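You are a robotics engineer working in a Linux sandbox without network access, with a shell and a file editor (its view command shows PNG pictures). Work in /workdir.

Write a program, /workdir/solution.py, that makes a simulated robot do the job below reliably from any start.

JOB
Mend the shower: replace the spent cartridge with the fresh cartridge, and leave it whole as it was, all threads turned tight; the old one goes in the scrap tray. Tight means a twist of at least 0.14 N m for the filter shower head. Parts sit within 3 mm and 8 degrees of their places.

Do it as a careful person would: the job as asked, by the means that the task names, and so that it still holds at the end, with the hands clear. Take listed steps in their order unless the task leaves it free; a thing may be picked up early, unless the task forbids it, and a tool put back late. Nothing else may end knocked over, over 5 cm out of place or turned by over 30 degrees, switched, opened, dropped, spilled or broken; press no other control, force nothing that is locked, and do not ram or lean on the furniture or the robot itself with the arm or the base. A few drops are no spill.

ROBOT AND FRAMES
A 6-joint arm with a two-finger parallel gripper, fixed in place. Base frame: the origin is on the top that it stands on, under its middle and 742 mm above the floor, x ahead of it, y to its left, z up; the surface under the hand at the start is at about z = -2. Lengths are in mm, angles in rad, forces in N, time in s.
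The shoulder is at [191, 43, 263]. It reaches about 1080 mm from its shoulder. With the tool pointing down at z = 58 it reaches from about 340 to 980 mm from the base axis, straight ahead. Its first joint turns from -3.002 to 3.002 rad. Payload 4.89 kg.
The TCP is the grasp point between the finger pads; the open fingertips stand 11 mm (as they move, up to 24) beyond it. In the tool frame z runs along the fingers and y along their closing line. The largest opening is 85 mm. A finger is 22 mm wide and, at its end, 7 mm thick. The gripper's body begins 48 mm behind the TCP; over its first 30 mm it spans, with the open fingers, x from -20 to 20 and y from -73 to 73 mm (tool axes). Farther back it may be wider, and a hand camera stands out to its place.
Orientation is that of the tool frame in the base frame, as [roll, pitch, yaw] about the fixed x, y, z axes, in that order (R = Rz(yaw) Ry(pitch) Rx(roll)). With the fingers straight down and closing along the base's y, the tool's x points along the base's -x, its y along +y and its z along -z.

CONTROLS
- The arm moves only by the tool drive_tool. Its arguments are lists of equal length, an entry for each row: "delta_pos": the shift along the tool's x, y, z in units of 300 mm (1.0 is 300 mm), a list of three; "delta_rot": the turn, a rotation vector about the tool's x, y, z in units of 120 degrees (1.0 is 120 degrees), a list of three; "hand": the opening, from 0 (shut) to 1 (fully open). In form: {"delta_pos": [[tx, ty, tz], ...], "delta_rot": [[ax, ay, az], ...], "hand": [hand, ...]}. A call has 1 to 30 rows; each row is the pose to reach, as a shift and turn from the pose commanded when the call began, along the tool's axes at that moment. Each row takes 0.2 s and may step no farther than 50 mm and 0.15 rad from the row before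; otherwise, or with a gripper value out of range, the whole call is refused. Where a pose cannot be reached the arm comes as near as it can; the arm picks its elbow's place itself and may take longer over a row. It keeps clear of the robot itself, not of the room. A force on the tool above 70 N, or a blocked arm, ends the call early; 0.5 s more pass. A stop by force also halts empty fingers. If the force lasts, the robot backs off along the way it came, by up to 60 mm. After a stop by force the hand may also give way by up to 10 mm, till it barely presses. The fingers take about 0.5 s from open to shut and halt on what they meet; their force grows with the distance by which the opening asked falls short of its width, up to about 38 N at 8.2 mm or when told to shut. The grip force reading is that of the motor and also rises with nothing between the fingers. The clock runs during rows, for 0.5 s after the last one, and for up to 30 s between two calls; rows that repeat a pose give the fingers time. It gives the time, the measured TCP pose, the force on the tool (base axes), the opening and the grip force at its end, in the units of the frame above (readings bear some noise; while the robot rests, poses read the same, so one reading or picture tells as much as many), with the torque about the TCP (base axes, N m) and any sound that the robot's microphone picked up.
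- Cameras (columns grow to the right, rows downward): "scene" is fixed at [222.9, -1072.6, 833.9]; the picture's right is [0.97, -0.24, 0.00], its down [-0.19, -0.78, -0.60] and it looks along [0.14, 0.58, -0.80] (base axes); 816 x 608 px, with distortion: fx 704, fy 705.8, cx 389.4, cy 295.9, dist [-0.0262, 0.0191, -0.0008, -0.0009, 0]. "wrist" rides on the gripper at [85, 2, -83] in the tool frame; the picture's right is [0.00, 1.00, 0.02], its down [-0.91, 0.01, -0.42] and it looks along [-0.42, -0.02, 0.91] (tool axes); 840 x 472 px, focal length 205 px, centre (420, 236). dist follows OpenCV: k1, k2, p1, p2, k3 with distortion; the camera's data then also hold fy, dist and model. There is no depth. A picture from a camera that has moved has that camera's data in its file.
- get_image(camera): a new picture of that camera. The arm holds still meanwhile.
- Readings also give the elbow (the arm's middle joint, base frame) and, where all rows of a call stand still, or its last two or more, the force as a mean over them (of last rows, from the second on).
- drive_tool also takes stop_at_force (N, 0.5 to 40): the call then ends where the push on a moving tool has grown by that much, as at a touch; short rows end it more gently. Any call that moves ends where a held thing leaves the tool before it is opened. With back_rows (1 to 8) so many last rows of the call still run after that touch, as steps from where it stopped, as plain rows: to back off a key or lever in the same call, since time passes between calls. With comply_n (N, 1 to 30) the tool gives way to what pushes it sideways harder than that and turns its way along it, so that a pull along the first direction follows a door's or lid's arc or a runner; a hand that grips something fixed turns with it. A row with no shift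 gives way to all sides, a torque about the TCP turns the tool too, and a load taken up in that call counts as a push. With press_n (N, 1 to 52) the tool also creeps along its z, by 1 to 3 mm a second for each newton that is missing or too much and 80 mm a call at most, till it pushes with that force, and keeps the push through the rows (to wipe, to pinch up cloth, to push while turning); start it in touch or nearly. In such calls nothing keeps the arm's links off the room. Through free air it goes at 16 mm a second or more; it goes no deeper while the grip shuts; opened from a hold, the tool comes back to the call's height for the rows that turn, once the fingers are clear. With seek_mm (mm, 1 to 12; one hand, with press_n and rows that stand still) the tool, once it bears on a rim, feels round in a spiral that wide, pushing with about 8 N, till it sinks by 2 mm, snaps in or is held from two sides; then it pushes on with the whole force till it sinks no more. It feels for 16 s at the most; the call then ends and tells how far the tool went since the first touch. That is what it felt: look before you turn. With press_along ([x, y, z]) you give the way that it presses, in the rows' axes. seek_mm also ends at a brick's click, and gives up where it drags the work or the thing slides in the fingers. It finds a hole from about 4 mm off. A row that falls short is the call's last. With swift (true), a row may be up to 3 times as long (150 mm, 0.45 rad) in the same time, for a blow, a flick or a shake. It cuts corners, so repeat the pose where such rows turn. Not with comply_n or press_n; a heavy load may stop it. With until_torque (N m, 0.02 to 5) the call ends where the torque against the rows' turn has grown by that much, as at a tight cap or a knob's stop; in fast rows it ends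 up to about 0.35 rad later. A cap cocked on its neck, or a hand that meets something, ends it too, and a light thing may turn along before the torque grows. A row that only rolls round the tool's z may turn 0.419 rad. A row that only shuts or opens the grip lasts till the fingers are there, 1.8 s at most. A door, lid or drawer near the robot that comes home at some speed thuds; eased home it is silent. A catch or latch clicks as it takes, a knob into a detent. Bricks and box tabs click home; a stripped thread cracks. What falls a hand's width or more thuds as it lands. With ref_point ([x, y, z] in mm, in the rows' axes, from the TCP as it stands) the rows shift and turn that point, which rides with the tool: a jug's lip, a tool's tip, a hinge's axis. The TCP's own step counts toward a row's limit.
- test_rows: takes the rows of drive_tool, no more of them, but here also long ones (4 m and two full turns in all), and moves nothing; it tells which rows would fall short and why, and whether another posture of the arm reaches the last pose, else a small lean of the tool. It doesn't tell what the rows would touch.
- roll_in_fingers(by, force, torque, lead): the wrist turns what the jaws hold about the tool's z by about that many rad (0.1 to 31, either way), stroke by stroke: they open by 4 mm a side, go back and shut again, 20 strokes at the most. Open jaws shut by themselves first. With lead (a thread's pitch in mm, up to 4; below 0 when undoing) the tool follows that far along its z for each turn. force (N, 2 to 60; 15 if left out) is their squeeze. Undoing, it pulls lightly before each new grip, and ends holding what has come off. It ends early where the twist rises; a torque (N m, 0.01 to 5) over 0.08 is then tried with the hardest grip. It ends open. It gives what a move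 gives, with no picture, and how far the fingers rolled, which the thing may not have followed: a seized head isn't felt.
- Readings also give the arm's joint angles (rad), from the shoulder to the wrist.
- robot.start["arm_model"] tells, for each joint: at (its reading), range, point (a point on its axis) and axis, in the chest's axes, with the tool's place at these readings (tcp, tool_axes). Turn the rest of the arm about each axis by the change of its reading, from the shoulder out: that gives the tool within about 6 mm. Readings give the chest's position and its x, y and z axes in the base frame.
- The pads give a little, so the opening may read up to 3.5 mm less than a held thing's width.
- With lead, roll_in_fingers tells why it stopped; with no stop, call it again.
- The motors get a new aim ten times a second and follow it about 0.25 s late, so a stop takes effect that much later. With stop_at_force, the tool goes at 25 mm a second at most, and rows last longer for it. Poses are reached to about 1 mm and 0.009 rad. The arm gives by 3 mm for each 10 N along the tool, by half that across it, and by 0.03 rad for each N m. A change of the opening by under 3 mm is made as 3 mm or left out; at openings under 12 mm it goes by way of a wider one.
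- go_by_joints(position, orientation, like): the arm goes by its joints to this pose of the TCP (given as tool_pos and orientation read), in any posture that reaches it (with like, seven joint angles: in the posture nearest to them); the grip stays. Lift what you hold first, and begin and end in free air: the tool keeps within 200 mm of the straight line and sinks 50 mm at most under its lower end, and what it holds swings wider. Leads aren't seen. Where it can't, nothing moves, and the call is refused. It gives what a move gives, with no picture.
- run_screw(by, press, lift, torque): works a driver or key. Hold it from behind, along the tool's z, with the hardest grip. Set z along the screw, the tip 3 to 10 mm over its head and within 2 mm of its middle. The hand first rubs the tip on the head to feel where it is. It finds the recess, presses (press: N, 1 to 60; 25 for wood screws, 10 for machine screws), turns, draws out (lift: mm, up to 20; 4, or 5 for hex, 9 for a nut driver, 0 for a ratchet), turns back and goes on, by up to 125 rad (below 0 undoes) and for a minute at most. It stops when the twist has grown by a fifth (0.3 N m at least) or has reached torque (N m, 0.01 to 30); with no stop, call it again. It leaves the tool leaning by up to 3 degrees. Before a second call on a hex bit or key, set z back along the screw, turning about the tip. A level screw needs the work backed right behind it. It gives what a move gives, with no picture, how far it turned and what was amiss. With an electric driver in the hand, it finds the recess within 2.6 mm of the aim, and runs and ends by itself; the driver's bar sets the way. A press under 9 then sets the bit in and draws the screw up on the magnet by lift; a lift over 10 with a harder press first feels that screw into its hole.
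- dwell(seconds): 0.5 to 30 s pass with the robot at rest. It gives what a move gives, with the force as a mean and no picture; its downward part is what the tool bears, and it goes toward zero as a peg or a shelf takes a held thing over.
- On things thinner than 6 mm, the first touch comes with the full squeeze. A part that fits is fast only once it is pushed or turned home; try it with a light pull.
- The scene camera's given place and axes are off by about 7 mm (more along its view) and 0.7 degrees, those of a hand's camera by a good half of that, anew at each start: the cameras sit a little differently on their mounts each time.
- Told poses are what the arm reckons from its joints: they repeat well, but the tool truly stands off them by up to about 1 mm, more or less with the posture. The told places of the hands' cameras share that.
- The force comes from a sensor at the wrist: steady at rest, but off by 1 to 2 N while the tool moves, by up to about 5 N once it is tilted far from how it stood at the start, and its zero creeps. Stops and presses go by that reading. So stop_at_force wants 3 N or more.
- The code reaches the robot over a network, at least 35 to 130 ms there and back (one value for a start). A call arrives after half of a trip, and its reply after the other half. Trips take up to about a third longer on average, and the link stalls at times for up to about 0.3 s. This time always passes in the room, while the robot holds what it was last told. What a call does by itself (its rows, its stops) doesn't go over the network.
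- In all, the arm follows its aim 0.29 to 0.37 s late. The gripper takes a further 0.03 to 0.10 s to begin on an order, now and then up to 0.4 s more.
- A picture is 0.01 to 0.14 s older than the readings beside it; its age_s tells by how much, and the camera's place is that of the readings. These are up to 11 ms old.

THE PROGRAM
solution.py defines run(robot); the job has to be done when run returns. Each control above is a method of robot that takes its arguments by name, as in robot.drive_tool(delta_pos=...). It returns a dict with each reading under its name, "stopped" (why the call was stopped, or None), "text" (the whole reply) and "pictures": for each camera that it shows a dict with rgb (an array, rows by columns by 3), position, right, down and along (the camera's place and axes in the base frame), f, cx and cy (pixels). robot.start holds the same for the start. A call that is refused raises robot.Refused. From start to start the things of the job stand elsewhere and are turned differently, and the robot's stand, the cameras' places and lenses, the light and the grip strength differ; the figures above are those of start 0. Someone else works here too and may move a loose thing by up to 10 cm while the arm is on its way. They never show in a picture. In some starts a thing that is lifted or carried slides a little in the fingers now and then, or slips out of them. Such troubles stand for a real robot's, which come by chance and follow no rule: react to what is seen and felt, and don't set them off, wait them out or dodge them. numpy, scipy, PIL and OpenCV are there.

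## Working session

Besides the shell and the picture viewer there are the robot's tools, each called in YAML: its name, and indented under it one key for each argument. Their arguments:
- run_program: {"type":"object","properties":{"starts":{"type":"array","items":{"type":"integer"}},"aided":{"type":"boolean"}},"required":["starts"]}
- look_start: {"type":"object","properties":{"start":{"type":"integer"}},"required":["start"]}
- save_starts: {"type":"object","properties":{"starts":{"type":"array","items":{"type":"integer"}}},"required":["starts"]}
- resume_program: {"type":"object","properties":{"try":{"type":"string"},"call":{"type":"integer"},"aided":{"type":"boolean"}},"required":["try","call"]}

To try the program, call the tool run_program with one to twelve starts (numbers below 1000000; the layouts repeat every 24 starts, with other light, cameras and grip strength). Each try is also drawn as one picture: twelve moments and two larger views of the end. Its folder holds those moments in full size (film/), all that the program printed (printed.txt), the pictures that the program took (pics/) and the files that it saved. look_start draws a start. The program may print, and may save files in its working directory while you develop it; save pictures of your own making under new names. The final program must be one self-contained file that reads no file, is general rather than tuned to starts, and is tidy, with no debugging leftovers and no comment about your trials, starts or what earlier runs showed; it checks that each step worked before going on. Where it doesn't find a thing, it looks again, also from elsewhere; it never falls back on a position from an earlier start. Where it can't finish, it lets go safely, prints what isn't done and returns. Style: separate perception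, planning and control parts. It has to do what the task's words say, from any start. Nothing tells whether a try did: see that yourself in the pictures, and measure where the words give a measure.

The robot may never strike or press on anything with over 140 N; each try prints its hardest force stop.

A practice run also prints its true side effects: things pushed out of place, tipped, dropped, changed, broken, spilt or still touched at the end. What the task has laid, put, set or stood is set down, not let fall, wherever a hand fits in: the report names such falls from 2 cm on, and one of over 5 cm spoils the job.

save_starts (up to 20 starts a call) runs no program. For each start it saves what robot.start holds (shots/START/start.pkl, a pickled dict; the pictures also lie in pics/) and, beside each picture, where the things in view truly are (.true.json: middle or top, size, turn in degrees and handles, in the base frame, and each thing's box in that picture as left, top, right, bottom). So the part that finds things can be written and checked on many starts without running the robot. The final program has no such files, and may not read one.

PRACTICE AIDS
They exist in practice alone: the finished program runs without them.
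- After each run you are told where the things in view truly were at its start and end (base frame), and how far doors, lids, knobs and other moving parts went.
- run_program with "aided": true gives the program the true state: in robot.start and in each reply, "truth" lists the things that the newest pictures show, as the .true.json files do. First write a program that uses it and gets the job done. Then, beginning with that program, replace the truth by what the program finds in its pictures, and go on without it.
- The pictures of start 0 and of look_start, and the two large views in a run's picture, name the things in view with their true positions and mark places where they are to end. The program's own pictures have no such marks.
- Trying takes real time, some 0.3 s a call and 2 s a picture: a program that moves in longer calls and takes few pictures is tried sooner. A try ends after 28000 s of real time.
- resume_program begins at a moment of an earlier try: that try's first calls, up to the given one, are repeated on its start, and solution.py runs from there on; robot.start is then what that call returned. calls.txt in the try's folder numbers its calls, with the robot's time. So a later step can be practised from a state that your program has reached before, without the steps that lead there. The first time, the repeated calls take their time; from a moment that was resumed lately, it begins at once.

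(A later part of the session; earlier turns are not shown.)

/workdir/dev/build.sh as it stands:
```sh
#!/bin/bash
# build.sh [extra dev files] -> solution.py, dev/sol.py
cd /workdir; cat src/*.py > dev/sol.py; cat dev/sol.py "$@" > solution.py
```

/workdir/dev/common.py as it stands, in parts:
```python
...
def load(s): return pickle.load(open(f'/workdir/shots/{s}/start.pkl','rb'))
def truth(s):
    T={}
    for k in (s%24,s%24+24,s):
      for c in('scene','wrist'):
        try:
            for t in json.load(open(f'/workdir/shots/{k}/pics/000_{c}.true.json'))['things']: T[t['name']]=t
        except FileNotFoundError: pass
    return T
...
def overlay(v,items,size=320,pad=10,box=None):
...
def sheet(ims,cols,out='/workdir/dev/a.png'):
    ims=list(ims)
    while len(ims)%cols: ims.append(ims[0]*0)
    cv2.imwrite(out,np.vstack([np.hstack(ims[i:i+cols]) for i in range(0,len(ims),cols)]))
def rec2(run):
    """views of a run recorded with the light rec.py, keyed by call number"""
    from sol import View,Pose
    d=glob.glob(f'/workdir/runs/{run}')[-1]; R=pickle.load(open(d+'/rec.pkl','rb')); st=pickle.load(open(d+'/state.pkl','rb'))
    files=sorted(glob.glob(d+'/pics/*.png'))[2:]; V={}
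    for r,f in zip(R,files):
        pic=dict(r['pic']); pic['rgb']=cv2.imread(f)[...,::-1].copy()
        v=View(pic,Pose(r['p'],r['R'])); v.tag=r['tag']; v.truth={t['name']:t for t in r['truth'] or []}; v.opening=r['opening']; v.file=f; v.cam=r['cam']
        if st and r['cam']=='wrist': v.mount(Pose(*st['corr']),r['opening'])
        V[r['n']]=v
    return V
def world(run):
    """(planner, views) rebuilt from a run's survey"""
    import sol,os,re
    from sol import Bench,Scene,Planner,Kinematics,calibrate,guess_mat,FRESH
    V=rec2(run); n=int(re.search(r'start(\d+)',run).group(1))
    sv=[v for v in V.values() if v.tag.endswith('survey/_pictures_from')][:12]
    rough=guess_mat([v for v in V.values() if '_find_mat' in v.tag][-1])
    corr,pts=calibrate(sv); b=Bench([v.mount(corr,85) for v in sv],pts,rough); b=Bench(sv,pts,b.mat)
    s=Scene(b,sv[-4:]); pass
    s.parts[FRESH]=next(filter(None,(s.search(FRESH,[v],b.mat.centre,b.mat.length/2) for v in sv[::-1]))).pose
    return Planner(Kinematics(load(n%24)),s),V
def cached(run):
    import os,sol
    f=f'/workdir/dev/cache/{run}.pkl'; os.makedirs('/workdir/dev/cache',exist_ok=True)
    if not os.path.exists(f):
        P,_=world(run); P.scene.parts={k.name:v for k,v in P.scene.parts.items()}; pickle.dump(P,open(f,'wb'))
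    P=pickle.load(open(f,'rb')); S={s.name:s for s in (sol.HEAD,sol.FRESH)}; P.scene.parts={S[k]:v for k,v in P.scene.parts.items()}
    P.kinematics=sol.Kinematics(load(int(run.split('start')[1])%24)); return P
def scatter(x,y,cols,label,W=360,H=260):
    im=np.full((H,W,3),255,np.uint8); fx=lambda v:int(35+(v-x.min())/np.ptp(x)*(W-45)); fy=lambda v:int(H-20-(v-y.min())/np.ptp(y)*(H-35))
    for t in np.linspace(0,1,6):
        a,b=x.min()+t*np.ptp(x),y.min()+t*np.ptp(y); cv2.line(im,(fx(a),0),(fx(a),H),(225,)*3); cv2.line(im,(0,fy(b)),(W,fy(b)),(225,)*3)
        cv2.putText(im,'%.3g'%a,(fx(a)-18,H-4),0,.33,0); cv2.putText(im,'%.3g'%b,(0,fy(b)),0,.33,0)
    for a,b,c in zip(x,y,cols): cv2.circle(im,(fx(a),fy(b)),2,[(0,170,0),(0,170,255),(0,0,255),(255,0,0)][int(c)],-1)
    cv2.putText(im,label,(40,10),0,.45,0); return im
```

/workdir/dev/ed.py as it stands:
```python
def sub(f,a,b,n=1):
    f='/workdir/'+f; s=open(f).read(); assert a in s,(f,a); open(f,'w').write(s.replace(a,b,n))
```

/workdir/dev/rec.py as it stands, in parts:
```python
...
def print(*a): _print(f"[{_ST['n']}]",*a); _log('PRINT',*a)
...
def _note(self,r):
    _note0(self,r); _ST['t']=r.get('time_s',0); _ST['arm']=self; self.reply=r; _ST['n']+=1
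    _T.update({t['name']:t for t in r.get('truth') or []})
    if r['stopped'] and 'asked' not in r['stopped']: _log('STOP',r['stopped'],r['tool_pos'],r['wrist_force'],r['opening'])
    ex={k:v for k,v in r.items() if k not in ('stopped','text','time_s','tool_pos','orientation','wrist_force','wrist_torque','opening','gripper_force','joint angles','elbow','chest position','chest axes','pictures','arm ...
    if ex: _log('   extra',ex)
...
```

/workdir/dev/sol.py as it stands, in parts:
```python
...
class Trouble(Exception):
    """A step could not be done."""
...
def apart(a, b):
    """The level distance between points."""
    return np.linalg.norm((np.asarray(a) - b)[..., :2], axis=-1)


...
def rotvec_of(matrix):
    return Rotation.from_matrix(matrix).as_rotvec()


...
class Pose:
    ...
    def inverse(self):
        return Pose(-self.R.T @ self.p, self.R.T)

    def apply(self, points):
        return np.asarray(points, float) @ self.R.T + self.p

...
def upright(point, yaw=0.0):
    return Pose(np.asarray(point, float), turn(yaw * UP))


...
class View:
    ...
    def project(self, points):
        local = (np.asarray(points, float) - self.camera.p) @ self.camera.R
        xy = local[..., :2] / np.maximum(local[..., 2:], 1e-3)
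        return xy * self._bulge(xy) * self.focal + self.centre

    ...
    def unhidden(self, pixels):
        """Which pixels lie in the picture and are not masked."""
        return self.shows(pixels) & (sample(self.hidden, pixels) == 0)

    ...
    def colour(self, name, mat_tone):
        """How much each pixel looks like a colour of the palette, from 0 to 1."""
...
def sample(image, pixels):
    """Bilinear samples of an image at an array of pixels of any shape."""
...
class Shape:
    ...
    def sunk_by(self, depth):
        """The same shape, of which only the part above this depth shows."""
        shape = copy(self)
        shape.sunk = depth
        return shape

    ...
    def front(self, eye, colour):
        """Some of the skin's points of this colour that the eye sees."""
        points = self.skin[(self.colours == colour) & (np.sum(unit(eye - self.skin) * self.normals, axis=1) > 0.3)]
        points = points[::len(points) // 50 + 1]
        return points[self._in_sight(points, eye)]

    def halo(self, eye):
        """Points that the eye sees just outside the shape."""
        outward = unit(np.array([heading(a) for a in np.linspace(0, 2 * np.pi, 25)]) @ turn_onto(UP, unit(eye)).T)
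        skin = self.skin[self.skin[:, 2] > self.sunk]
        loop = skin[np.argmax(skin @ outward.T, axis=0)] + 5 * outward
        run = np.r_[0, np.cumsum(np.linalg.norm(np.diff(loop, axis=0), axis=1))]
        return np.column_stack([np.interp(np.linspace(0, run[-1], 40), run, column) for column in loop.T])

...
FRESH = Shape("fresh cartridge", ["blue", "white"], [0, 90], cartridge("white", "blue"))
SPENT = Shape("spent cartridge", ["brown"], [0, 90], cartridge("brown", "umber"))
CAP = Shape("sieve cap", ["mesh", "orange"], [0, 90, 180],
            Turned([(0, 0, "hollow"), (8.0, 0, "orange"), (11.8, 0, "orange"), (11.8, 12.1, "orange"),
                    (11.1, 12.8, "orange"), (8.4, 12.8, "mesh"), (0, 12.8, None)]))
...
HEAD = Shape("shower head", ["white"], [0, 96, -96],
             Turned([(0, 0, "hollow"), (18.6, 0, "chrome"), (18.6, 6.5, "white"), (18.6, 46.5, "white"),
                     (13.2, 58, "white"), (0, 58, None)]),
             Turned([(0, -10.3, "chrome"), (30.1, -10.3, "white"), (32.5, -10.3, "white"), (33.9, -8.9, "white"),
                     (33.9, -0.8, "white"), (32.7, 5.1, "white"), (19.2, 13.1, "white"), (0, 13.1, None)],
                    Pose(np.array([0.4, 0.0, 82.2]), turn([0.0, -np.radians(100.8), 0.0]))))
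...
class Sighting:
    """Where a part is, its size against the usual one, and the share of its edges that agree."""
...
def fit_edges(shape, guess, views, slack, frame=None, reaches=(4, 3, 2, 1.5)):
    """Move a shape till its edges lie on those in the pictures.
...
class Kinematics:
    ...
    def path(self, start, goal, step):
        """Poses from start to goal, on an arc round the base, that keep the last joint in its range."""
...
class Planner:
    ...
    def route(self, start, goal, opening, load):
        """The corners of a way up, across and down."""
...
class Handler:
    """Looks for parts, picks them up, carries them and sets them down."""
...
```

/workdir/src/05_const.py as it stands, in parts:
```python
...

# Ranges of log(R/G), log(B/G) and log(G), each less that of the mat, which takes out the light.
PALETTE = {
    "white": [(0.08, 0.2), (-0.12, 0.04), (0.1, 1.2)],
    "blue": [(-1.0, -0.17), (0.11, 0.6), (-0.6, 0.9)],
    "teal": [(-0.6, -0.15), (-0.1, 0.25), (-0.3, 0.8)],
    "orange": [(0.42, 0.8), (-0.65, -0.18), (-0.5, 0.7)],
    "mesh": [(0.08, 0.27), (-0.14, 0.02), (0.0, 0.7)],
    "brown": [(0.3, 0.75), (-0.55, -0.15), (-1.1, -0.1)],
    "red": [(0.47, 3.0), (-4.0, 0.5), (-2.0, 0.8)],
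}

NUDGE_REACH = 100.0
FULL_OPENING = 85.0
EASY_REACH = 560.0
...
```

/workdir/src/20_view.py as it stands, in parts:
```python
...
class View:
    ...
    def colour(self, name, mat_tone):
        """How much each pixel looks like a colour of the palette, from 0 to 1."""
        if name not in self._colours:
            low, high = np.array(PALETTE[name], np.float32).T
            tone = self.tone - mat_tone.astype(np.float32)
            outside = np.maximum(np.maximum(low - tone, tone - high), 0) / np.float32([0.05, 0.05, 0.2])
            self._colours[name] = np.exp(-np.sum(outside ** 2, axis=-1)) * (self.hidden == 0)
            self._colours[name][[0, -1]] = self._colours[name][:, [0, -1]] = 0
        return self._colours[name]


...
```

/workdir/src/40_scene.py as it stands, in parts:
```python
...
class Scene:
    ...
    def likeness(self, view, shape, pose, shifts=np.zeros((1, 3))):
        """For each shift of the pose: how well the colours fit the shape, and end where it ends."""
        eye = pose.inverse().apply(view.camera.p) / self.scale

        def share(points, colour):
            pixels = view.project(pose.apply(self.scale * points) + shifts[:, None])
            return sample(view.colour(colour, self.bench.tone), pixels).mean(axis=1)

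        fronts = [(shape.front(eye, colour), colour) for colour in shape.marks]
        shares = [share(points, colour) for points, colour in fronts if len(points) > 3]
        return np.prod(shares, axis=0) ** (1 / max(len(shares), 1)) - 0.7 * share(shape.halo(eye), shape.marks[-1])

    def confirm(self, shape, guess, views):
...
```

```bash
cd /workdir; grep -h -e "DONE unscrew" -e "DONE screw" runs/021_start{12,17}/trace.txt | cut -c1-700; grep -v DONE runs/021_start18/trace.txt | sed -n '3,12p;26,30p' | cut -c1-170; head -3 runs/021_start35/trace.txt | cut -c1-200;  grep -e survey -e find runs/021_start35/trace.txt | head -3; cd dev; cat > t.py <<'EOF'
from common import *; from sol import *
V=rec2('021_start35'); ims=[]
sv=[v for n,v in V.items() if 'poses' not in v.tag and 165<n<180][:5]
T=sv[0].truth['filter shower head']; g=Sighting(upright([*T['centre'][:2],T['foot_top_z'][0]],np.radians(T['yaw']-90)),0.98)
f=fit_edges(HEAD,g,sv,[3,3,4,0,0,.2,.03]); print(f.support,f.scale,f.pose.p-g.pose.p)
ims+=[overlay(v,[(HEAD,f)],260) for v in sv[:4]]
V=rec2('021_start18')
for n in [n for n in V if 218<n<229]:
    v=V[n]; T=v.truth['sieve cap']; g=Sighting(upright([*T['centre'][:2],T['foot_top_z'][0]]),1.0); f=fit_edges(CAP,g,[v],[4,4,1.5,0,0,0,0]); print(n,v.tag,f.support,f.pose.p-g.pose.p); ims.append(overlay(v,[(CAP,f)],260,40))
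sheet(ims,4)
EOF
python t.py
```

```text
[153 237s] DONE unscrew_head -4.6:-0.05 -3.1:-0.05 -3.1:-0.03 85.1 85.1 85.2 85.3 85.3 85.4 85.4 85.5 85.5 85.6 85.7 85.7 85.8 85.8 85.9 86.0 86.1 86.1 86.1 86.2 86.2 86.3 87.0 87.1 87.1 87.2 87.3 87.4 87.4 87.6 87.7 87.7 87.8 87.8 87.9 88.0 88.0 88.1 88.1 88.1 88.2 88.3 88.3 88.4 88.6 88.6 88.7 88.8 88.9 88.9 88.9 89.0 89.2 89.2 89.3 89.3 89.4 89.4 89.5 89.6 89.6 89.7 89.8 89.8 89.9 90.0 90.1 90.9 91.0 91.0 91.1 91.2 91.2 91.3 91.1 91.1 91.2 91.2 91.9 93.7 95.1 96.5 thread yaw 91 undone 22.4
[342 589s] DONE screw_head_on 4.3:0.02 3.1:0.02 3.2:0.02 3.1:0.02 3.1:0.02 3.1:0.03 1.1:0.02 1.7:-0.16! 0.15 0.16 0.17 0.16 0.18 0.2 0.2 0.22 0.23 0.24 0.25 0.25 0.25 0.24 0.24 0.24 0.57
[129 213s] DONE unscrew_head -5.3:-0.03 -3.1:-0.04 -2.5:-0.03 83.2 83.3 83.3 83.4 83.5 83.5 83.6 83.7 83.7 83.8 83.8 83.9 84.0 84.0 84.1 84.1 84.2 84.3 84.3 84.4 84.5 84.5 84.6 84.6 84.7 84.8 84.9 85.0 85.0 85.1 85.1 85.2 85.3 85.4 85.4 85.5 85.6 85.6 85.7 85.8 85.8 85.9 86.1 86.1 86.2 86.3 86.3 86.4 86.4 85.7 85.7 85.8 85.9 85.9 87.3 88.1 89.8 91.3 thread yaw 109 undone 19.1
[313 544s] DONE screw_head_on 3.5:0.04 3.1:0.01 3.1:0.07 3.1:0.03 3.1:0.05 1.9:0.04 1.3:-0.13! 0.16 0.17 0.18 0.2 0.21 0.21 0.21 0.25 0.26 0.27 0.26 0.26 0.25 0.25 0.25 0.56
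[122 208s] STOP stopped in row 7: the held thing left the tool; the commanded pose is now the measured one [871.8, 201.3, 141.5] [-0.4, 0.0, 0.3] 0.0
[122 208s]    extra {'heard': 'thud'}
[122 208s] PRINT Trying again: a move was cut short (stopped in row 7: the held thing left the tool; the commanded pose is now the measured one).
[129 220s]   find shower head 2 None err [  25.7 -129.2   52.3] tilt 0/93 dyaw -134.0
[132 246s]   find shower head 1 None err [  25.7 -129.2   52.3] tilt 0/93 dyaw -134.0
[135 266s]   find shower head 1 [802.4 374.  -88.9] moved [-68.4 173.2   6.1] tilt 92 sup 1.15 err [ 0.6  4.9 -2.1] tilt 92/93 dyaw 9.2
[139 287s]   find shower head 2 [802.9 372.  -87.5] moved [ 0.5 -2.   1.4] tilt 94 sup 0.89 err [ 1.2  3.1 -2.2] tilt 94/93 dyaw -59.8
[143 295s]   find sieve cap 2 [898.  129.6  20.2] moved [-0.5  0.2 -0.6] tilt 0 sup 1.22 err [-0.  -0.4 -0.4] tilt 0/0
[152 308s]  picked sieve cap op 23.6/23.5 17.5 lean 0 [-0.4  0.  26.4] err [-0.2 -0.2 -0.4] tilt 0/0
[158 324s]   lower sieve cap -0.5 [ 0.1 -0.2 -0.5] [-0.4, 0.1, 0.7] err [-0.7 -0.5 -1.1] tilt 0/0
[250 502s]   find sieve cap 2 [ 804.4  223.7 -107. ] moved [0.1 0.2 0.4] tilt 0 sup 1.37 err [-0.6 -0.3  0.4] tilt 0/0
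[254 510s] PRINT Trying again: the sieve cap is no longer where it was.
[263 528s]   find sieve cap 2 [ 804.5  223.6 -107.5] moved [ 0.1 -0.  -0.5] tilt 0 sup 1.35 err [-0.5 -0.4 -0.1] tilt 0/0
[267 535s] PRINT Trying again: the sieve cap is no longer where it was.
[276 553s]   find sieve cap 2 [ 804.4  223.4 -107.6] moved [-0.  -0.2 -0.1] tilt 0 sup 1.36 err [-0.6 -0.6 -0.2] tilt 0/0
[30 58s] PRINT Trying again: the head is not seen on the handle.
[59 125s] PRINT Trying again: the head is not seen on the handle.
[88 195s] PRINT Trying again: the head is not seen on the handle.
[175 403s] survey scale 0.976 handle [ 891.4 -185.7 -102.5] corr [ 0.3  4.5 -0. ] err [0.4 0.3 1.5] [139.0, 102.0, 106.0] plate yaw 104.0 -0.2 head err [ 0.4  0.3 -0.6] tilt 0/0 dyaw -0.5
[179 422s]   find shower head 2 None err [ 0.4  0.3 -0.6] tilt 0/0 dyaw -0.5
[193 470s]   find shower head 2 None err [ 0.4  0.3 -0.6] tilt 0/0 dyaw -0.5
0.8374884579870729 0.9760168146571985 [ 0.39  0.32 -0.41]
220 _is_seated/locate/look_from/look 0.9195402298850575 [-1.02 -0.12 -0.46]
222 _is_seated/locate/look_from/look 0.8735632183908046 [-0.77 -0.23 -0.55]
227 pick/reach_round/look 0.9885057471264368 [-0.84 -0.63 -0.87]
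```

View /workdir/dev/a.png

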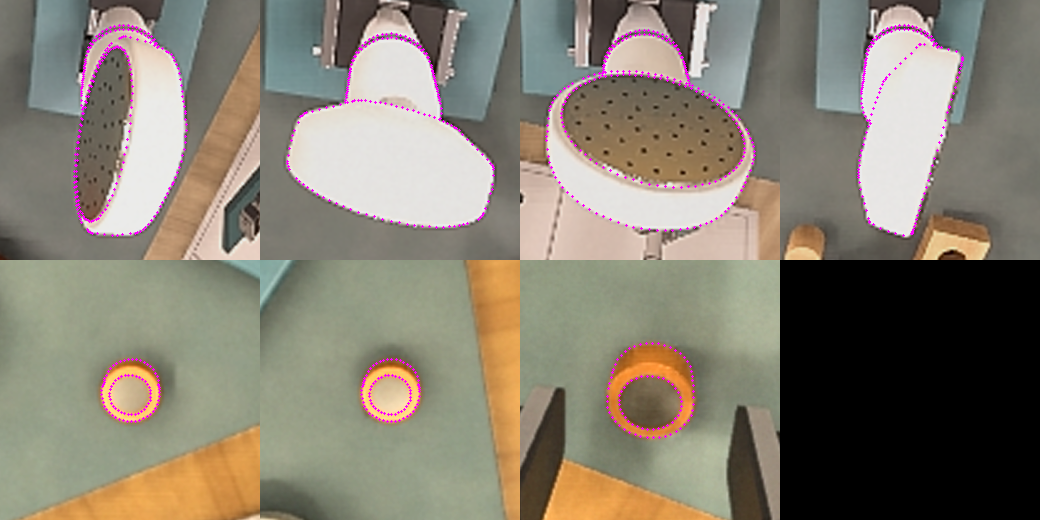

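```bash
cd /workdir; tail -6 runs/021_start17/trace.txt | cut -c1-200; cd dev; cat > col.py <<'EOF'
from common import *; from sol import *
import os,collections
N={'filter shower head':HEAD,'sieve cap':CAP,'spent cartridge':SPENT,'fresh cartridge':FRESH}
OUT={}
for run in sorted(r for r in os.listdir('../runs') if r[:3] in sys.argv[1:]):
    V=rec2(run); tone=np.median([f[2] for f in map(find_tray_on_mat,list(V.values())[2:8]) if f],axis=0); S=collections.defaultdict(list)
    for v in V.values():
        if v.cam!='wrist' or 'carry' in v.tag or 'find_mat' in v.tag: continue
        for n,sh in N.items():
            T=v.truth.get(n)
            if not T or T['tilt']>3 or apart(T['centre'],v.tool.p)>40: continue
            k=v.truth.get('clamped shower handle'); sc=k['size'][0]/142 if k else 1
            p=upright([*T['centre'][:2],T['foot_top_z'][0]],np.radians(T['yaw']-90))
            if sh in(FRESH,SPENT) and k and apart(k['centre'],p.p)<5:
                if 'cartridge' not in v.tag and '_is_seated' not in v.tag or any(apart(v.truth[o]['centre'],p.p)<9 for o in('sieve cap','filter shower head') if o in v.truth): continue
                sh=sh.sunk_by(65)
            for c in sh.marks:
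                px=v.project(p.apply(sc*sh.front(p.inverse().apply(v.camera.p)/sc,c))); px=px[v.unhidden(px)] if len(px) else px
                if len(px): S[sh.name[:3]+c].append(np.c_[sample(v.tone,px)-tone,sample(v.smooth,px).max(1),sample(v.colour(c,tone),px)])
    OUT[run]=(tone,dict(S)); print(run,tone,*[f'{k} {np.percentile([x[:,4].mean() for x in S[k]],[0,50])}' for k in sorted(S)])
pickle.dump(OUT,open('col.pkl','wb'))
EOF
python col.py 014 015 021; cat > t.py <<'EOF'
from common import *
O=pickle.load(open('col.pkl','rb')); ims=[]
for k in ['showhite','frewhite','sieorange','spebrown']:
    X=np.vstack([np.vstack(S[k])[::max(1,sum(map(len,S[k]))//60)] for t,S in O.values() if k in S]); c=np.where(X[:,4]>.5,0,np.where(X[:,3]>225,3,2))
    ims+=[scatter(X[:,0],X[:,1],c,k+' dv/du',290,230),scatter(X[:,0],X[:,2],c,'dl/du',290,230)]
sheet(ims,4)
EOF
python t.py
```

```text
[255 441s]   lower shower head 1.1 [ 0.1 -0.3  1.1] [-0.5, 0.6, 0.1] err [-0.8 -0.1  0.9] tilt 0/2 dyaw 0.6
[313 544s]   find shower head 2 [901.   42.1  -9.1] moved [-0.6  0.1 -0.3] tilt 0 sup 1.30 err [-0.4  0.4 -0.3] tilt 0/0 dyaw -0.2
[313 544s] DONE screw_head_on 3.5:0.04 3.1:0.01 3.1:0.07 3.1:0.03 3.1:0.05 1.9:0.04 1.3:-0.13! 0.16 0.17 0.18 0.2 0.21 0.21 0.21 0.25 0.26 0.27 0.26 0.26 0.25 0.25 0.25 0.56
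[313 544s] PRINT The shower is mended.
[315 547s] real 614 cpu 34
[315 547s] END yaw off -41.0
014_start0 [-0.07 -0.14  4.65] freblue [0.52 0.66] frewhite [0.75 0.76] showhite [0.85 1.  ] siemesh [0.77 0.82] sieorange [0.59 0.75] spebrown [0.78 0.85]
015_start1 [ 0.04 -0.13  4.52] showhite [0.96 1.  ] siemesh [0.8  0.94] sieorange [0.62 0.7 ] spebrown [0.96 1.  ]
015_start10 [-0.03 -0.1   4.62] showhite [0.93 0.99] siemesh [0.83 0.94] sieorange [0.59 0.72] spebrown [0.65 0.65]
015_start11 [-0.01 -0.14  4.83] freblue [0.62 0.96] frewhite [0.65 0.9 ] showhite [0.74 0.93] siemesh [0.97 0.98] sieorange [0.34 0.35] spebrown [0.8 0.9]
015_start13 [-0.1  -0.13  4.68] freblue [0.56 0.66] frewhite [0.81 0.92] showhite [0.97 1.  ] siemesh [0.46 1.  ] sieorange [0.24 0.54] spebrown [0.88 0.91]
015_start2 [-0.05 -0.01  4.62] freblue [0.66 0.69] frewhite [0.84 0.94] showhite [0.96 1.  ] siemesh [0.84 0.98] sieorange [0.39 0.62] spebrown [0.96 0.99]
015_start3 [-0.04 -0.08  4.55] showhite [0.93 1.  ] siemesh [0.94 1.  ] sieorange [0.62 0.82] spebrown [0.86 0.95]
015_start4 [-0.12 -0.15  4.48] freblue [0.69 0.8 ] frewhite [0.77 0.89] showhite [0.99 1.  ] siemesh [0.96 1.  ] sieorange [0.14 0.55] spebrown [0.8  0.97]
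015_start5 [ 0.01 -0.12  4.75] showhite [0.87 0.98] siemesh [1. 1.] sieorange [0.34 0.64] spebrown [0.56 0.68]
015_start6 [-0.06 -0.15  4.91] freblue [0.64 0.72] frewhite [0.68 0.82] showhite [0.66 0.82] siemesh [0.98 1.  ] sieorange [0.08 0.53] spebrown [0.7  0.98]
015_start7 [-0.   -0.05  4.86] showhite [0.57 0.97] siemesh [1. 1.] sieorange [0.18 0.56] spebrown [0.89 0.99]
015_start8 [ 0.02 -0.04  4.67] freblue [0.55 0.72] frewhite [0.67 0.8 ] showhite [0.7  0.98] siemesh [0.93 0.99] sieorange [0.89 0.94] spebrown [0.99 1.  ]
015_start9 [-0.04 -0.2   4.76] freblue [0.41 0.68] frewhite [0.65 0.78] showhite [0.4  0.87] siemesh [0.89 1.  ] sieorange [0.26 0.62] spebrown [0.77 0.97]
021_start12 [-0.12 -0.1   4.56] freblue [0.66 0.83] frewhite [0.63 0.75] showhite [0.97 1.  ] siemesh [0.68 0.94] sieorange [0.66 0.81] spebrown [0.94 0.96]
021_start17 [-0.05 -0.13  4.64] freblue [0.6  0.65] frewhite [0.71 0.93] showhite [0.97 1.  ] siemesh [0.99 1.  ] sieorange [0.12 0.5 ] spebrown [0.83 0.98]
021_start18 [-0.04 -0.15  4.73] freblue [0.66 0.79] frewhite [0.72 0.84] showhite [0.94 0.99] siemesh [0.   0.78] sieorange [0.42 0.88] spebrown [0.99 1.  ]
021_start35 [ 0.02 -0.07  4.86] showhite [0.02 0.09]
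```

View /workdir/dev/a.png

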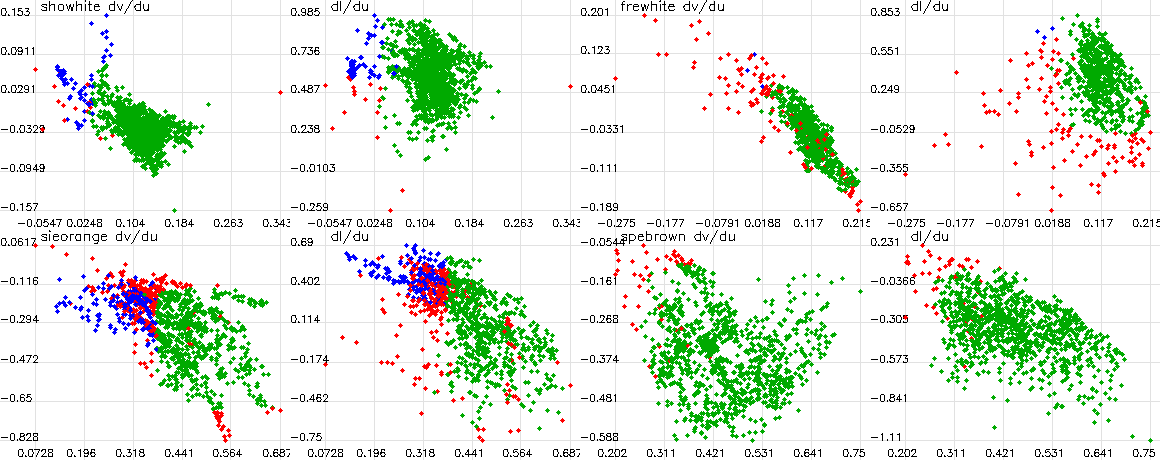

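```bash
cd /workdir && PYTHONPATH=dev python - <<'EOF'
from ed import sub
s=open('src/05_const.py').read(); a=s.index('# Ranges of log'); b=s.index('NUDGE_REACH')
s=s[:a]+'''# Ranges of log(R/G), log(B/G) and log(G), each less that of the mat, which takes out the light.
# A second entry gives the paler look of the colour in glare.
PALETTE = {
    "white": [[(0.08, 0.2), (-0.12, 0.04), (0.05, 1.2)], [(-0.06, 0.2), (-0.1, 0.18), (0.52, 1.2)]],
    "blue": [[(-1.0, -0.17), (0.11, 0.6), (-0.6, 0.9)]],
    "teal": [[(-0.6, -0.15), (-0.1, 0.25), (-0.3, 0.8)]],
    "orange": [[(0.4, 0.8), (-1.2, -0.13), (-0.6, 0.7)], [(0.22, 0.5), (-0.5, -0.13), (0.32, 0.8)]],
    "mesh": [[(0.08, 0.27), (-0.14, 0.02), (-0.6, 0.7)]],
    "brown": [[(0.3, 0.75), (-0.8, -0.13), (-1.1, -0.1)]],
    "red": [[(0.47, 3.0), (-4.0, 0.5), (-2.0, 0.8)]],
}

'''+s[b:]; open('src/05_const.py','w').write(s)
sub('src/20_view.py','''            low, high = np.array(PALETTE[name], np.float32).T
            tone = self.tone - mat_tone.astype(np.float32)
''','''            low, high = np.moveaxis(np.float32(PALETTE[name]), -1, 0)
            tone = (self.tone - mat_tone.astype(np.float32))[:, :, None]
''')
sub('src/20_view.py','np.exp(-np.sum(outside ** 2, axis=-1))','np.exp(-np.sum(outside ** 2, axis=-1).min(axis=-1))')
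sub('src/40_scene.py','''            pixels = view.project(pose.apply(self.scale * points) + shifts[:, None])
''','''            if len(points) < 4:
                return np.full(len(shifts), 0.5)
            pixels = view.project(pose.apply(self.scale * points) + shifts[:, None])
''')
sub('src/40_scene.py','''        fronts = [(shape.front(eye, colour), colour) for colour in shape.marks]
        shares = [share(points, colour) for points, colour in fronts if len(points) > 3]
        return np.prod(shares, axis=0) ** (1 / max(len(shares), 1)) - 0.7 * share(shape.halo(eye), shape.marks[-1])
''','''        *lesser, main = (share(shape.front(eye, colour), colour) for colour in shape.marks)
        return main * (0.4 + 0.6 * np.prod(lesser, axis=0)) - 0.6 * share(shape.halo(eye), shape.marks[-1])
''')
EOF
cat > dev/drop.py <<'EOF'

# ---- dev: injected drops ----
_D={}; _travel0=Handler.travel
def _travel(self,goal):
    if 'rng' not in _D:
        _D['rng']=np.random.default_rng(int(abs(self.arm.robot.start['tool_pos'][0])*10)); _D['n']={}
        _D['plan']=[_PLANS[i] for i in _D['rng'].permutation(len(_PLANS))[:_COUNT]]
    step=[f.function for f in _insp.stack(0) if f.function in _D['plan']]
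    if self.load is None or not step: return _travel0(self,goal)
    _D['plan'].remove(step[0]); a=self.arm; poses=[]; last=a.pose
    for c in self.planner.route(a.pose,goal,a.opening,self.load)[:2]: poses+=a.kinematics.path(last,c,40.)+[c]; last=c
    k=_D['rng'].integers(min(3,len(poses)-1),min(len(poses),18)); rows=[a.pose.inverse()@p for p in (poses+[last]*3)[:k+3]]
    h=a.asked_opening/85
    a._note(a.robot.drive_tool(delta_pos=[(r.p/300).tolist() for r in rows],delta_rot=[(rotvec_of(r.R)/np.radians(120)).tolist() for r in rows],hand=[h]*k+[min(1,(a.opening+9)/85)]*2+[h]))
    raise Trouble('injected drop in '+step[0])
Handler.travel=_travel
_PLANS='put_head_aside put_cap_aside scrap_spent_cartridge insert_fresh_cartridge'.split(); _COUNT=4
EOF
dev/build.sh dev/rec.py dev/drop.py
```

```text
(no output)
```

run_program:
  starts: [14,16,19,21,22,23,35,44]
  aided: true

```text
start 14: the program ran to its end; ended at 808 s after 342 calls; force stops 0; side effects: sh head was dropped, not set down; picture: runs/022_start14/film.png
truly, at the start (base frame, mm): clamped shower handle middle [310.0, -372.0, 54.0], turned -56.0 degrees; fresh cartridge middle [325.0, -241.0, 43.0], turned -149.0 degrees; filter shower head middle [310.0, -372.0, 161.0], turned 129.0 degrees; scrap tray top [374.0, -696.0, 3.0], turned -97.0 degrees; shower kit board middle [385.0, -448.0, 9.0], turned -82.0 degrees
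truly, at the end (base frame, mm): clamped shower handle middle [311.0, -371.0, 54.0], turned -56.0 degrees; fresh cartridge middle [320.0, -366.0, 121.0], turned -61.0 degrees; sieve cap middle [251.0, -275.0, 5.0], turned -135.0 degrees; filter shower head middle [381.0, -325.0, 21.0], turned 105.0 degrees; spent cartridge middle [362.0, -694.0, 14.0], turned 173.0 degrees; scrap tray top [374.0, -696.0, 3.0], turned -97.0 degrees; shower kit board middle [385.0, -448.0, 9.0], turned -82.0 degrees; shower filter leaflet middle [663.0, -386.0, 124.0], turned -82.0 degrees
[124] Trying again: injected drop in put_head_aside.
[164] Trying again: injected drop in scrap_spent_cartridge.
[228] Trying again: the spent cartridge is not seen anywhere.
[255] Trying again: injected drop in insert_fresh_cartridge.
[280] Trying again: the fresh cartridge did not go into the handle.
[290] Trying again: the fresh cartridge did not go into the handle.
[300] Trying again: the fresh cartridge did not go into the handle.
[326] Trying again: the handle is not seen in the clamp.
[341] Stopped because the handle is not seen in the clamp. Not done: insert fresh cartridge, refit cap, screw head on.

start 16: the program ran to its end; ended at 868 s after 355 calls; force stops 0; side effects: sh spent was dropped, not set down; sh sieve was dropped, not set down; picture: runs/022_start16/film.png
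truly, at the start (base frame, mm): clamped shower handle middle [258.0, -548.0, 56.0], turned -128.0 degrees; fresh cartridge middle [325.0, -258.0, 45.0], turned -105.0 degrees; filter shower head middle [258.0, -548.0, 164.0], turned -79.0 degrees; scrap tray top [249.0, -763.0, 4.0], turned -100.0 degrees
truly, at the end (base frame, mm): clamped shower handle middle [257.0, -548.0, 56.0], turned -128.0 degrees; fresh cartridge middle [325.0, -258.0, 45.0], turned -105.0 degrees; sieve cap middle [357.0, -447.0, 7.0], turned -128.0 degrees; filter shower head middle [238.0, -369.0, 18.0], turned 80.0 degrees; spent cartridge middle [279.0, -668.0, 30.0], turned 55.0 degrees; scrap tray top [249.0, -763.0, 4.0], turned -100.0 degrees; scrap tray middle [249.0, -763.0, 14.0], turned -100.0 degrees; shower kit board middle [290.0, -515.0, 11.0], turned -88.0 degrees; shower filter leaflet middle [575.0, -539.0, 125.0], turned -88.0 degrees
[97] Trying again: injected drop in put_head_aside.
[134] Trying again: injected drop in put_cap_aside.
[153] Trying again: injected drop in scrap_spent_cartridge.
[190] Trying again: the spent cartridge is not seen clearly.
[243] Trying again: the spent cartridge is not seen clearly.
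[286] Trying again: the spent cartridge is not seen clearly.
[317] Trying again: the spent cartridge is not seen clearly.
[354] Stopped because the spent cartridge is not seen clearly. Not done: scrap spent cartridge, insert fresh cartridge, refit cap, screw head on.

start 19: the program ran to its end; ended at 670 s after 326 calls; force stops 0; side effects: sh head was dropped, not set down; picture: runs/022_start19/film.png
truly, at the start (base frame, mm): clamped shower handle middle [224.0, -464.0, 61.0], turned -123.0 degrees; fresh cartridge middle [280.0, -315.0, 50.0], turned -139.0 degrees; filter shower head middle [224.0, -464.0, 166.0], turned -123.0 degrees; scrap tray top [161.0, -788.0, 9.0], turned 121.0 degrees
truly, at the end (base frame, mm): clamped shower handle middle [224.0, -464.0, 61.0], turned -123.0 degrees; fresh cartridge middle [224.0, -464.0, 98.0], turned -121.0 degrees; sieve cap middle [224.0, -464.0, 142.0], turned -170.0 degrees; filter shower head middle [128.0, -647.0, 23.0], turned 138.0 degrees; spent cartridge middle [161.0, -786.0, 21.0], turned 31.0 degrees; scrap tray top [161.0, -788.0, 9.0], turned 121.0 degrees; scrap tray middle [161.0, -788.0, 19.0], turned 121.0 degrees; shower kit board middle [230.0, -565.0, 16.0], turned -97.0 degrees
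[104] Trying again: injected drop in put_head_aside.
[133] Trying again: injected drop in put_cap_aside.
[156] Trying again: injected drop in scrap_spent_cartridge.
[197] Trying again: injected drop in insert_fresh_cartridge.
[217] HANDLE MOVED
[227] Trying again: the clamp's plate is not seen.
[230] HANDLE MOVED
[240] Trying again: the clamp's plate is not seen.
[243] HANDLE MOVED
[253] Trying again: the clamp's plate is not seen.
[295] Trying again: the hand cannot get at the shower head.
[301] Trying again: the hand cannot get at the shower head.
[307] Trying again: the hand cannot get at the shower head.
[313] Trying again: the hand cannot get at the shower head.
[318] Trying again: the hand cannot get at the shower head.
[324] Stopped because the hand cannot get at the shower head. Not done: screw head on.

start 21: the program ran to its end; ended at 2790 s after 484 calls; force stops 0; side effects: none; picture: runs/022_start21/film.png
truly, at the start (base frame, mm): clamped shower handle middle [880.0, 146.0, -48.0], turned 112.0 degrees; fresh cartridge middle [955.0, -52.0, -59.0], turned 59.0 degrees; filter shower head middle [880.0, 146.0, 56.0], turned 112.0 degrees; scrap tray top [877.0, 404.0, -99.0], turned 138.0 degrees; brown hand towel middle [292.0, 69.0, 2.0], its own corners [[385.0, 339.0, 2.0], [79.0, 253.0, 2.0], [202.0, -192.0, 2.0], [508.0, -106.0, 2.0]], 100% lying open; shower filter leaflet middle [638.0, 129.0, 22.0], turned 103.0 degrees
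truly, at the end (base frame, mm): clamped shower handle middle [879.0, 146.0, -48.0], turned 113.0 degrees; fresh cartridge middle [955.0, -52.0, -59.0], turned 59.0 degrees; sieve cap middle [878.0, 147.0, 32.0], turned 112.0 degrees; filter shower head middle [838.0, 335.0, -63.0], turned 117.0 degrees; spent cartridge middle [879.0, 147.0, -11.0], turned 113.0 degrees; scrap tray top [877.0, 405.0, -99.0], turned 138.0 degrees; shower kit board middle [916.0, 165.0, -92.0], turned 104.0 degrees; blue pyjama top middle [1060.0, -379.0, -77.0], its own corners (two of the hem, then the upper outer ends) [[1006.0, -293.0, -107.0], [1024.0, -383.0, -109.0], [1005.0, -463.0, -107.0], [1145.0, -324.0, -110.0]], the middle of its top edge [1121.0, -462.0, -100.0], 23% lying open; shower filter leaflet middle [638.0, 129.0, 22.0], turned 103.0 degrees
[162] Trying again: injected drop in put_head_aside.
[275] Trying again: the shower head is not seen anywhere.
[319] Trying again: the shower head is not seen anywhere.
[354] Trying again: the shower head is not seen anywhere.
[449] Trying again: the shower head is not seen anywhere.
[483] Stopped because the shower head is not seen anywhere. Not done: put head aside, put cap aside, scrap spent cartridge, insert fresh cartridge, refit cap, screw head on.
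[485] The hand could not withdraw: a move fell short.

start 22: the program ran to its end; ended at 1361 s after 286 calls; force stops 0; side effects: none; picture: runs/022_start22/film.png
truly, at the start (base frame, mm): clamped shower handle middle [313.0, -452.0, 56.0], turned -95.0 degrees; fresh cartridge middle [295.0, -327.0, 45.0], turned 77.0 degrees; filter shower head middle [313.0, -452.0, 159.0], turned -95.0 degrees; scrap tray top [338.0, -674.0, 5.0], turned 8.0 degrees; shower kit board middle [339.0, -444.0, 12.0], turned -83.0 degrees; scrap tray middle [338.0, -674.0, 16.0], turned 8.0 degrees
truly, at the end (base frame, mm): clamped shower handle middle [313.0, -452.0, 56.0], turned -95.0 degrees; fresh cartridge middle [295.0, -327.0, 45.0], turned 77.0 degrees; sieve cap middle [313.0, -452.0, 135.0], turned -95.0 degrees; filter shower head middle [411.0, -602.0, 39.0], turned 142.0 degrees; spent cartridge middle [314.0, -452.0, 92.0], turned -95.0 degrees; scrap tray top [338.0, -674.0, 5.0], turned 8.0 degrees; shower kit board middle [339.0, -444.0, 12.0], turned -83.0 degrees
[108] Trying again: injected drop in put_head_aside.
[145] Trying again: the shower head is not seen anywhere.
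[180] Trying again: the shower head is not seen anywhere.
[215] Trying again: the shower head is not seen anywhere.
[250] Trying again: the shower head is not seen anywhere.
[285] Stopped because the shower head is not seen anywhere. Not done: put head aside, put cap aside, scrap spent cartridge, insert fresh cartridge, refit cap, screw head on.

start 23: the program ran to its end; ended at 481 s after 212 calls; force stops 0; side effects: sh head was dropped, not set down; picture: runs/022_start23/film.png
truly, at the start (base frame, mm): clamped shower handle middle [405.0, -424.0, 62.0], turned -62.0 degrees; fresh cartridge middle [343.0, -275.0, 51.0], turned -21.0 degrees; filter shower head middle [405.0, -424.0, 171.0], turned -62.0 degrees; scrap tray top [460.0, -715.0, 9.0], turned 126.0 degrees
truly, at the end (base frame, mm): clamped shower handle middle [405.0, -424.0, 62.0], turned -61.0 degrees; fresh cartridge middle [343.0, -275.0, 51.0], turned -21.0 degrees; sieve cap middle [406.0, -424.0, 146.0], turned -66.0 degrees; filter shower head middle [433.0, -517.0, 31.0], turned 2.0 degrees; spent cartridge middle [405.0, -424.0, 100.0], turned -62.0 degrees; scrap tray top [460.0, -715.0, 9.0], turned 126.0 degrees; shower kit board middle [417.0, -485.0, 16.0], turned -78.0 degrees; shower filter leaflet middle [682.0, -401.0, 130.0], turned -79.0 degrees
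[135] Trying again: injected drop in put_head_aside.
[151] Trying again: the head is not seen on the handle.
[166] Trying again: the head is not seen on the handle.
[181] Trying again: the head is not seen on the handle.
[196] Trying again: the head is not seen on the handle.
[211] Stopped because the head is not seen on the handle. Not done: put head aside, put cap aside, scrap spent cartridge, insert fresh cartridge, refit cap, screw head on.

start 35: the program ran to its end; ended at 2152 s after 740 calls; force stops 0; side effects: sh spent was dropped, not set down; sh sieve was dropped, not set down; picture: runs/022_start35/film.png
truly, at the start (base frame, mm): clamped shower handle middle [891.0, -186.0, -51.0], turned 104.0 degrees; fresh cartridge middle [912.0, -406.0, -61.0], turned -157.0 degrees; filter shower head middle [891.0, -186.0, 53.0], turned 98.0 degrees; scrap tray top [971.0, 72.0, -100.0], turned 159.0 degrees; shower filter leaflet middle [674.0, -110.0, 21.0], turned 94.0 degrees; brown hand towel middle [327.0, -72.0, 1.0], its own corners [[472.0, 174.0, 2.0], [155.0, 151.0, 2.0], [186.0, -309.0, 2.0], [503.0, -287.0, 2.0]], 100% lying open
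truly, at the end (base frame, mm): clamped shower handle middle [891.0, -186.0, -51.0], turned 104.0 degrees; fresh cartridge middle [912.0, -406.0, -61.0], turned -157.0 degrees; sieve cap middle [855.0, 168.0, -98.0], turned -163.0 degrees; filter shower head middle [946.0, -35.0, -87.0], turned -88.0 degrees; spent cartridge middle [932.0, 7.0, -63.0], turned 87.0 degrees; scrap tray top [971.0, 73.0, -100.0], turned 159.0 degrees; scrap tray middle [971.0, 73.0, -90.0], turned 159.0 degrees; shower filter leaflet middle [674.0, -110.0, 21.0], turned 94.0 degrees; shower kit board middle [955.0, -145.0, -94.0], turned 93.0 degrees
[99] Trying again: injected drop in put_head_aside.
[128] Trying again: injected drop in put_cap_aside.
[147] Trying again: injected drop in scrap_spent_cartridge.
[280] Trying again: the spent cartridge is not seen clearly.
[405] Trying again: the spent cartridge is not seen clearly.
[513] Trying again: the spent cartridge is not seen clearly.
[627] Trying again: the spent cartridge is not seen clearly.
[739] Stopped because the spent cartridge is not seen clearly. Not done: scrap spent cartridge, insert fresh cartridge, refit cap, screw head on.

start 44: the program ran to its end; ended at 791 s after 400 calls; force stops 0; side effects: none; picture: runs/022_start44/film.png
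truly, at the start (base frame, mm): clamped shower handle middle [329.0, -371.0, 61.0], turned -65.0 degrees; fresh cartridge middle [355.0, -140.0, 50.0], turned 176.0 degrees; filter shower head middle [329.0, -371.0, 164.0], turned 8.0 degrees; scrap tray top [411.0, -697.0, 11.0], turned -5.0 degrees
truly, at the end (base frame, mm): clamped shower handle middle [329.0, -371.0, 61.0], turned -65.0 degrees; filter shower head middle [329.0, -371.0, 164.0], turned -58.0 degrees; spent cartridge middle [414.0, -680.0, 22.0], turned 100.0 degrees; scrap tray top [411.0, -697.0, 11.0], turned -5.0 degrees; shower kit board middle [399.0, -457.0, 17.0], turned -77.0 degrees; shower filter leaflet middle [677.0, -381.0, 132.0], turned -77.0 degrees
[139] Trying again: injected drop in put_head_aside.
[170] Trying again: injected drop in put_cap_aside.
[191] Trying again: injected drop in scrap_spent_cartridge.
[246] Trying again: injected drop in insert_fresh_cartridge.
[309] Trying again: the shower head is no longer where it was.
[399] The shower is mended.
```

```bash
cd /workdir; cd dev; cat > t.py <<'EOF'
from common import *; from sol import *
ims=[]
for st,name,lo,hi in [(21,'filter shower head',163,200),(22,'filter shower head',109,145),(23,'filter shower head',136,150),(19,'filter shower head',285,300),(16,'spent cartridge',154,190),(35,'spent cartridge',148,200),(14,'spent cartridge',190,228),(14,'fresh cartridge',256,266),(14,'fresh cartridge',270,280),(14,'fresh cartridge',310,330),(16,'sieve cap',135,150),(19,'sieve cap',134,150),(35,'sieve cap',129,145),(44,'sieve cap',171,190),(19,'fresh cartridge',214,218)]:
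    V=rec2(f'022_start{st}'); c=[v for n,v in V.items() if lo<=n<=hi and name in v.truth]
    v=min(c,key=lambda v:np.linalg.norm(v.camera.p-v.truth[name]['centre'])); T=v.truth[name]; p=v.project(np.array(T['centre'])); h=(25 if 'cap' in name else 85)*v.focal[0]/np.linalg.norm(v.camera.p-T['centre'])
    im=overlay(v,[],210,0,[p-h,p+h]); cv2.putText(im,f"{st} t{T['tilt']}",(2,12),0,.45,(255,0,255)); ims.append(im)
sheet(ims,5)
O=pickle.load(open('col.pkl','rb'))
for r,(t,S) in O.items():
    if 'spebrown' in S and r[:3]=='015': print(r[9:],np.percentile(np.vstack(S['spebrown'])[:,0],[50,95]),end=' ')
EOF
python t.py; awk '/injected drop in insert/{f=1} f' ../runs/022_start14/trace.txt | head -12 | cut -c1-230
```

```text
[255 589s] PRINT Trying again: injected drop in insert_fresh_cartridge.
[262 601s]   find fresh cartridge 2 [ 342.5 -278.9   10.6] moved [32.2 92.8 -0.6] tilt 91 sup 1.00 err [-0.1 -0.3  0.2] tilt 91/90
[266 618s]   find fresh cartridge 2 [ 341.9 -278.4   12.5] moved [-0.6  0.5  1.9] tilt 91 sup 1.15 err [-0.7  0.2  1.5] tilt 91/90
[272 629s]  picked fresh cartridge op 22.9/22.8 35.2 lean 66 [68.7 -0.  47.9] err [0.4 0.  1.5] tilt 91/90
[276 636s]   SLID fresh cartridge [-2.6  0.1  5.3] err [0.9 0.1 0.3] tilt 4/1 before err [-1.3 -1.2  0.1] tilt 0/1
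[278 640s]   lower fresh cartridge -1.5 [ 0.4  0.  -1.5] [-1.9, 0.4, 1.1] err [ 1.   0.7 -0.2] tilt 0/3
[279 648s] STOP stopped in row 2: it sank and bears again, or is held from two sides; the commanded pose is now the measured one [311.8, -371.7, 183.6] [-2.7, -0.2, 0.8] 23.1
[279 648s]    extra {'the tool went since the first touch': [4.7, 1.8, -2.1]}
[280 649s] PRINT Trying again: the fresh cartridge did not go into the handle.
[284 655s]   SLID fresh cartridge [ 3.8  0.1 -8.8] err [ 1.4  1.2 -1.1] tilt 7/15 before err [ 5.   3.2 -1.6] tilt 0/15
[288 661s]   lower fresh cartridge -1.4 [ 1.   0.8 -1.4] [-2.2, 0.9, 1.2] err [ 1.7  1.  -0. ] tilt 0/7
[289 667s] STOP stopped in row 2: it sank and bears again, or is held from two sides; the commanded pose is now the measured one [313.8, -369.4, 182.0] [-2.6, 0.0, 0.5] 23.1bash:  4885 Killed                     python t.py
```

View /workdir/dev/a.png

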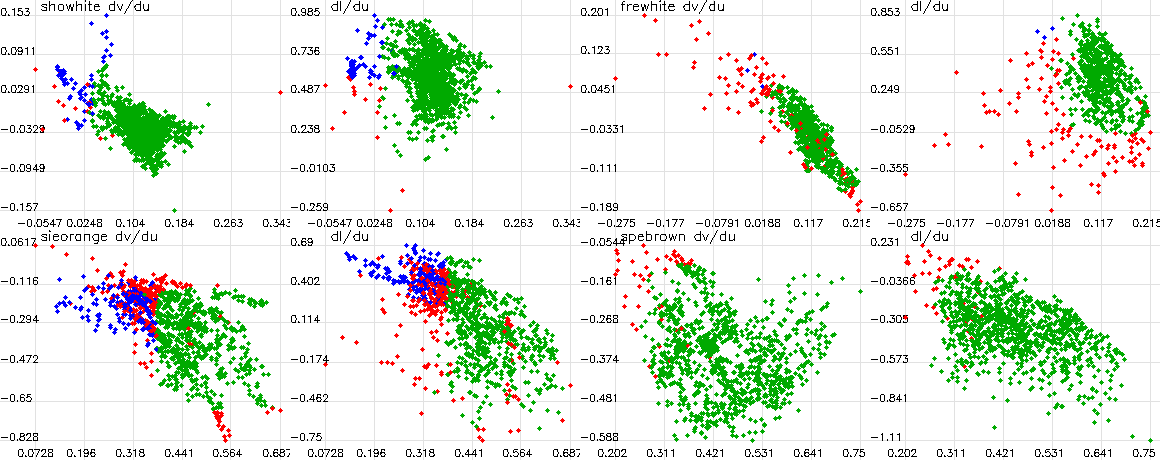

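```bash
cd /workdir; PYTHONPATH=dev python - <<'EOF'
from ed import sub
sub('dev/common.py','def rec2(run):','def rec2(run,lo=0,hi=1e9):')
sub('dev/common.py',"    for r,f in zip(R,files):\n","    for r,f in zip(R,files):\n        if not lo<=r['n']<=hi: continue\n")
sub('dev/common.py',"V=rec2(run); n=int","V=rec2(run,0,40); n=int")
sub('dev/t.py',"rec2(f'022_start{st}')","rec2(f'022_start{st}',lo,hi)")
EOF
cd dev; python t.py; free -m | head -2; (ls ../runs | grep -e 022_ -e 021_start1 | xargs -P 2 -I{} python -c "
from common import *
cached('{}')" >cache.log 2>&1 &)
```

```text
1 [0.46 0.5 ] 10 [0.38 0.42] 11 [0.39 0.46] 13 [0.42 0.56] 2 [0.52 0.67] 3 [0.43 0.48] 4 [0.54 0.66] 5 [0.37 0.4 ] 6 [0.47 0.56] 7 [0.36 0.39] 8 [0.56 0.67] 9 [0.48 0.58]                total        used        free      shared  buff/cache   available
Mem:            3984         368        3474          13         362        3616
```

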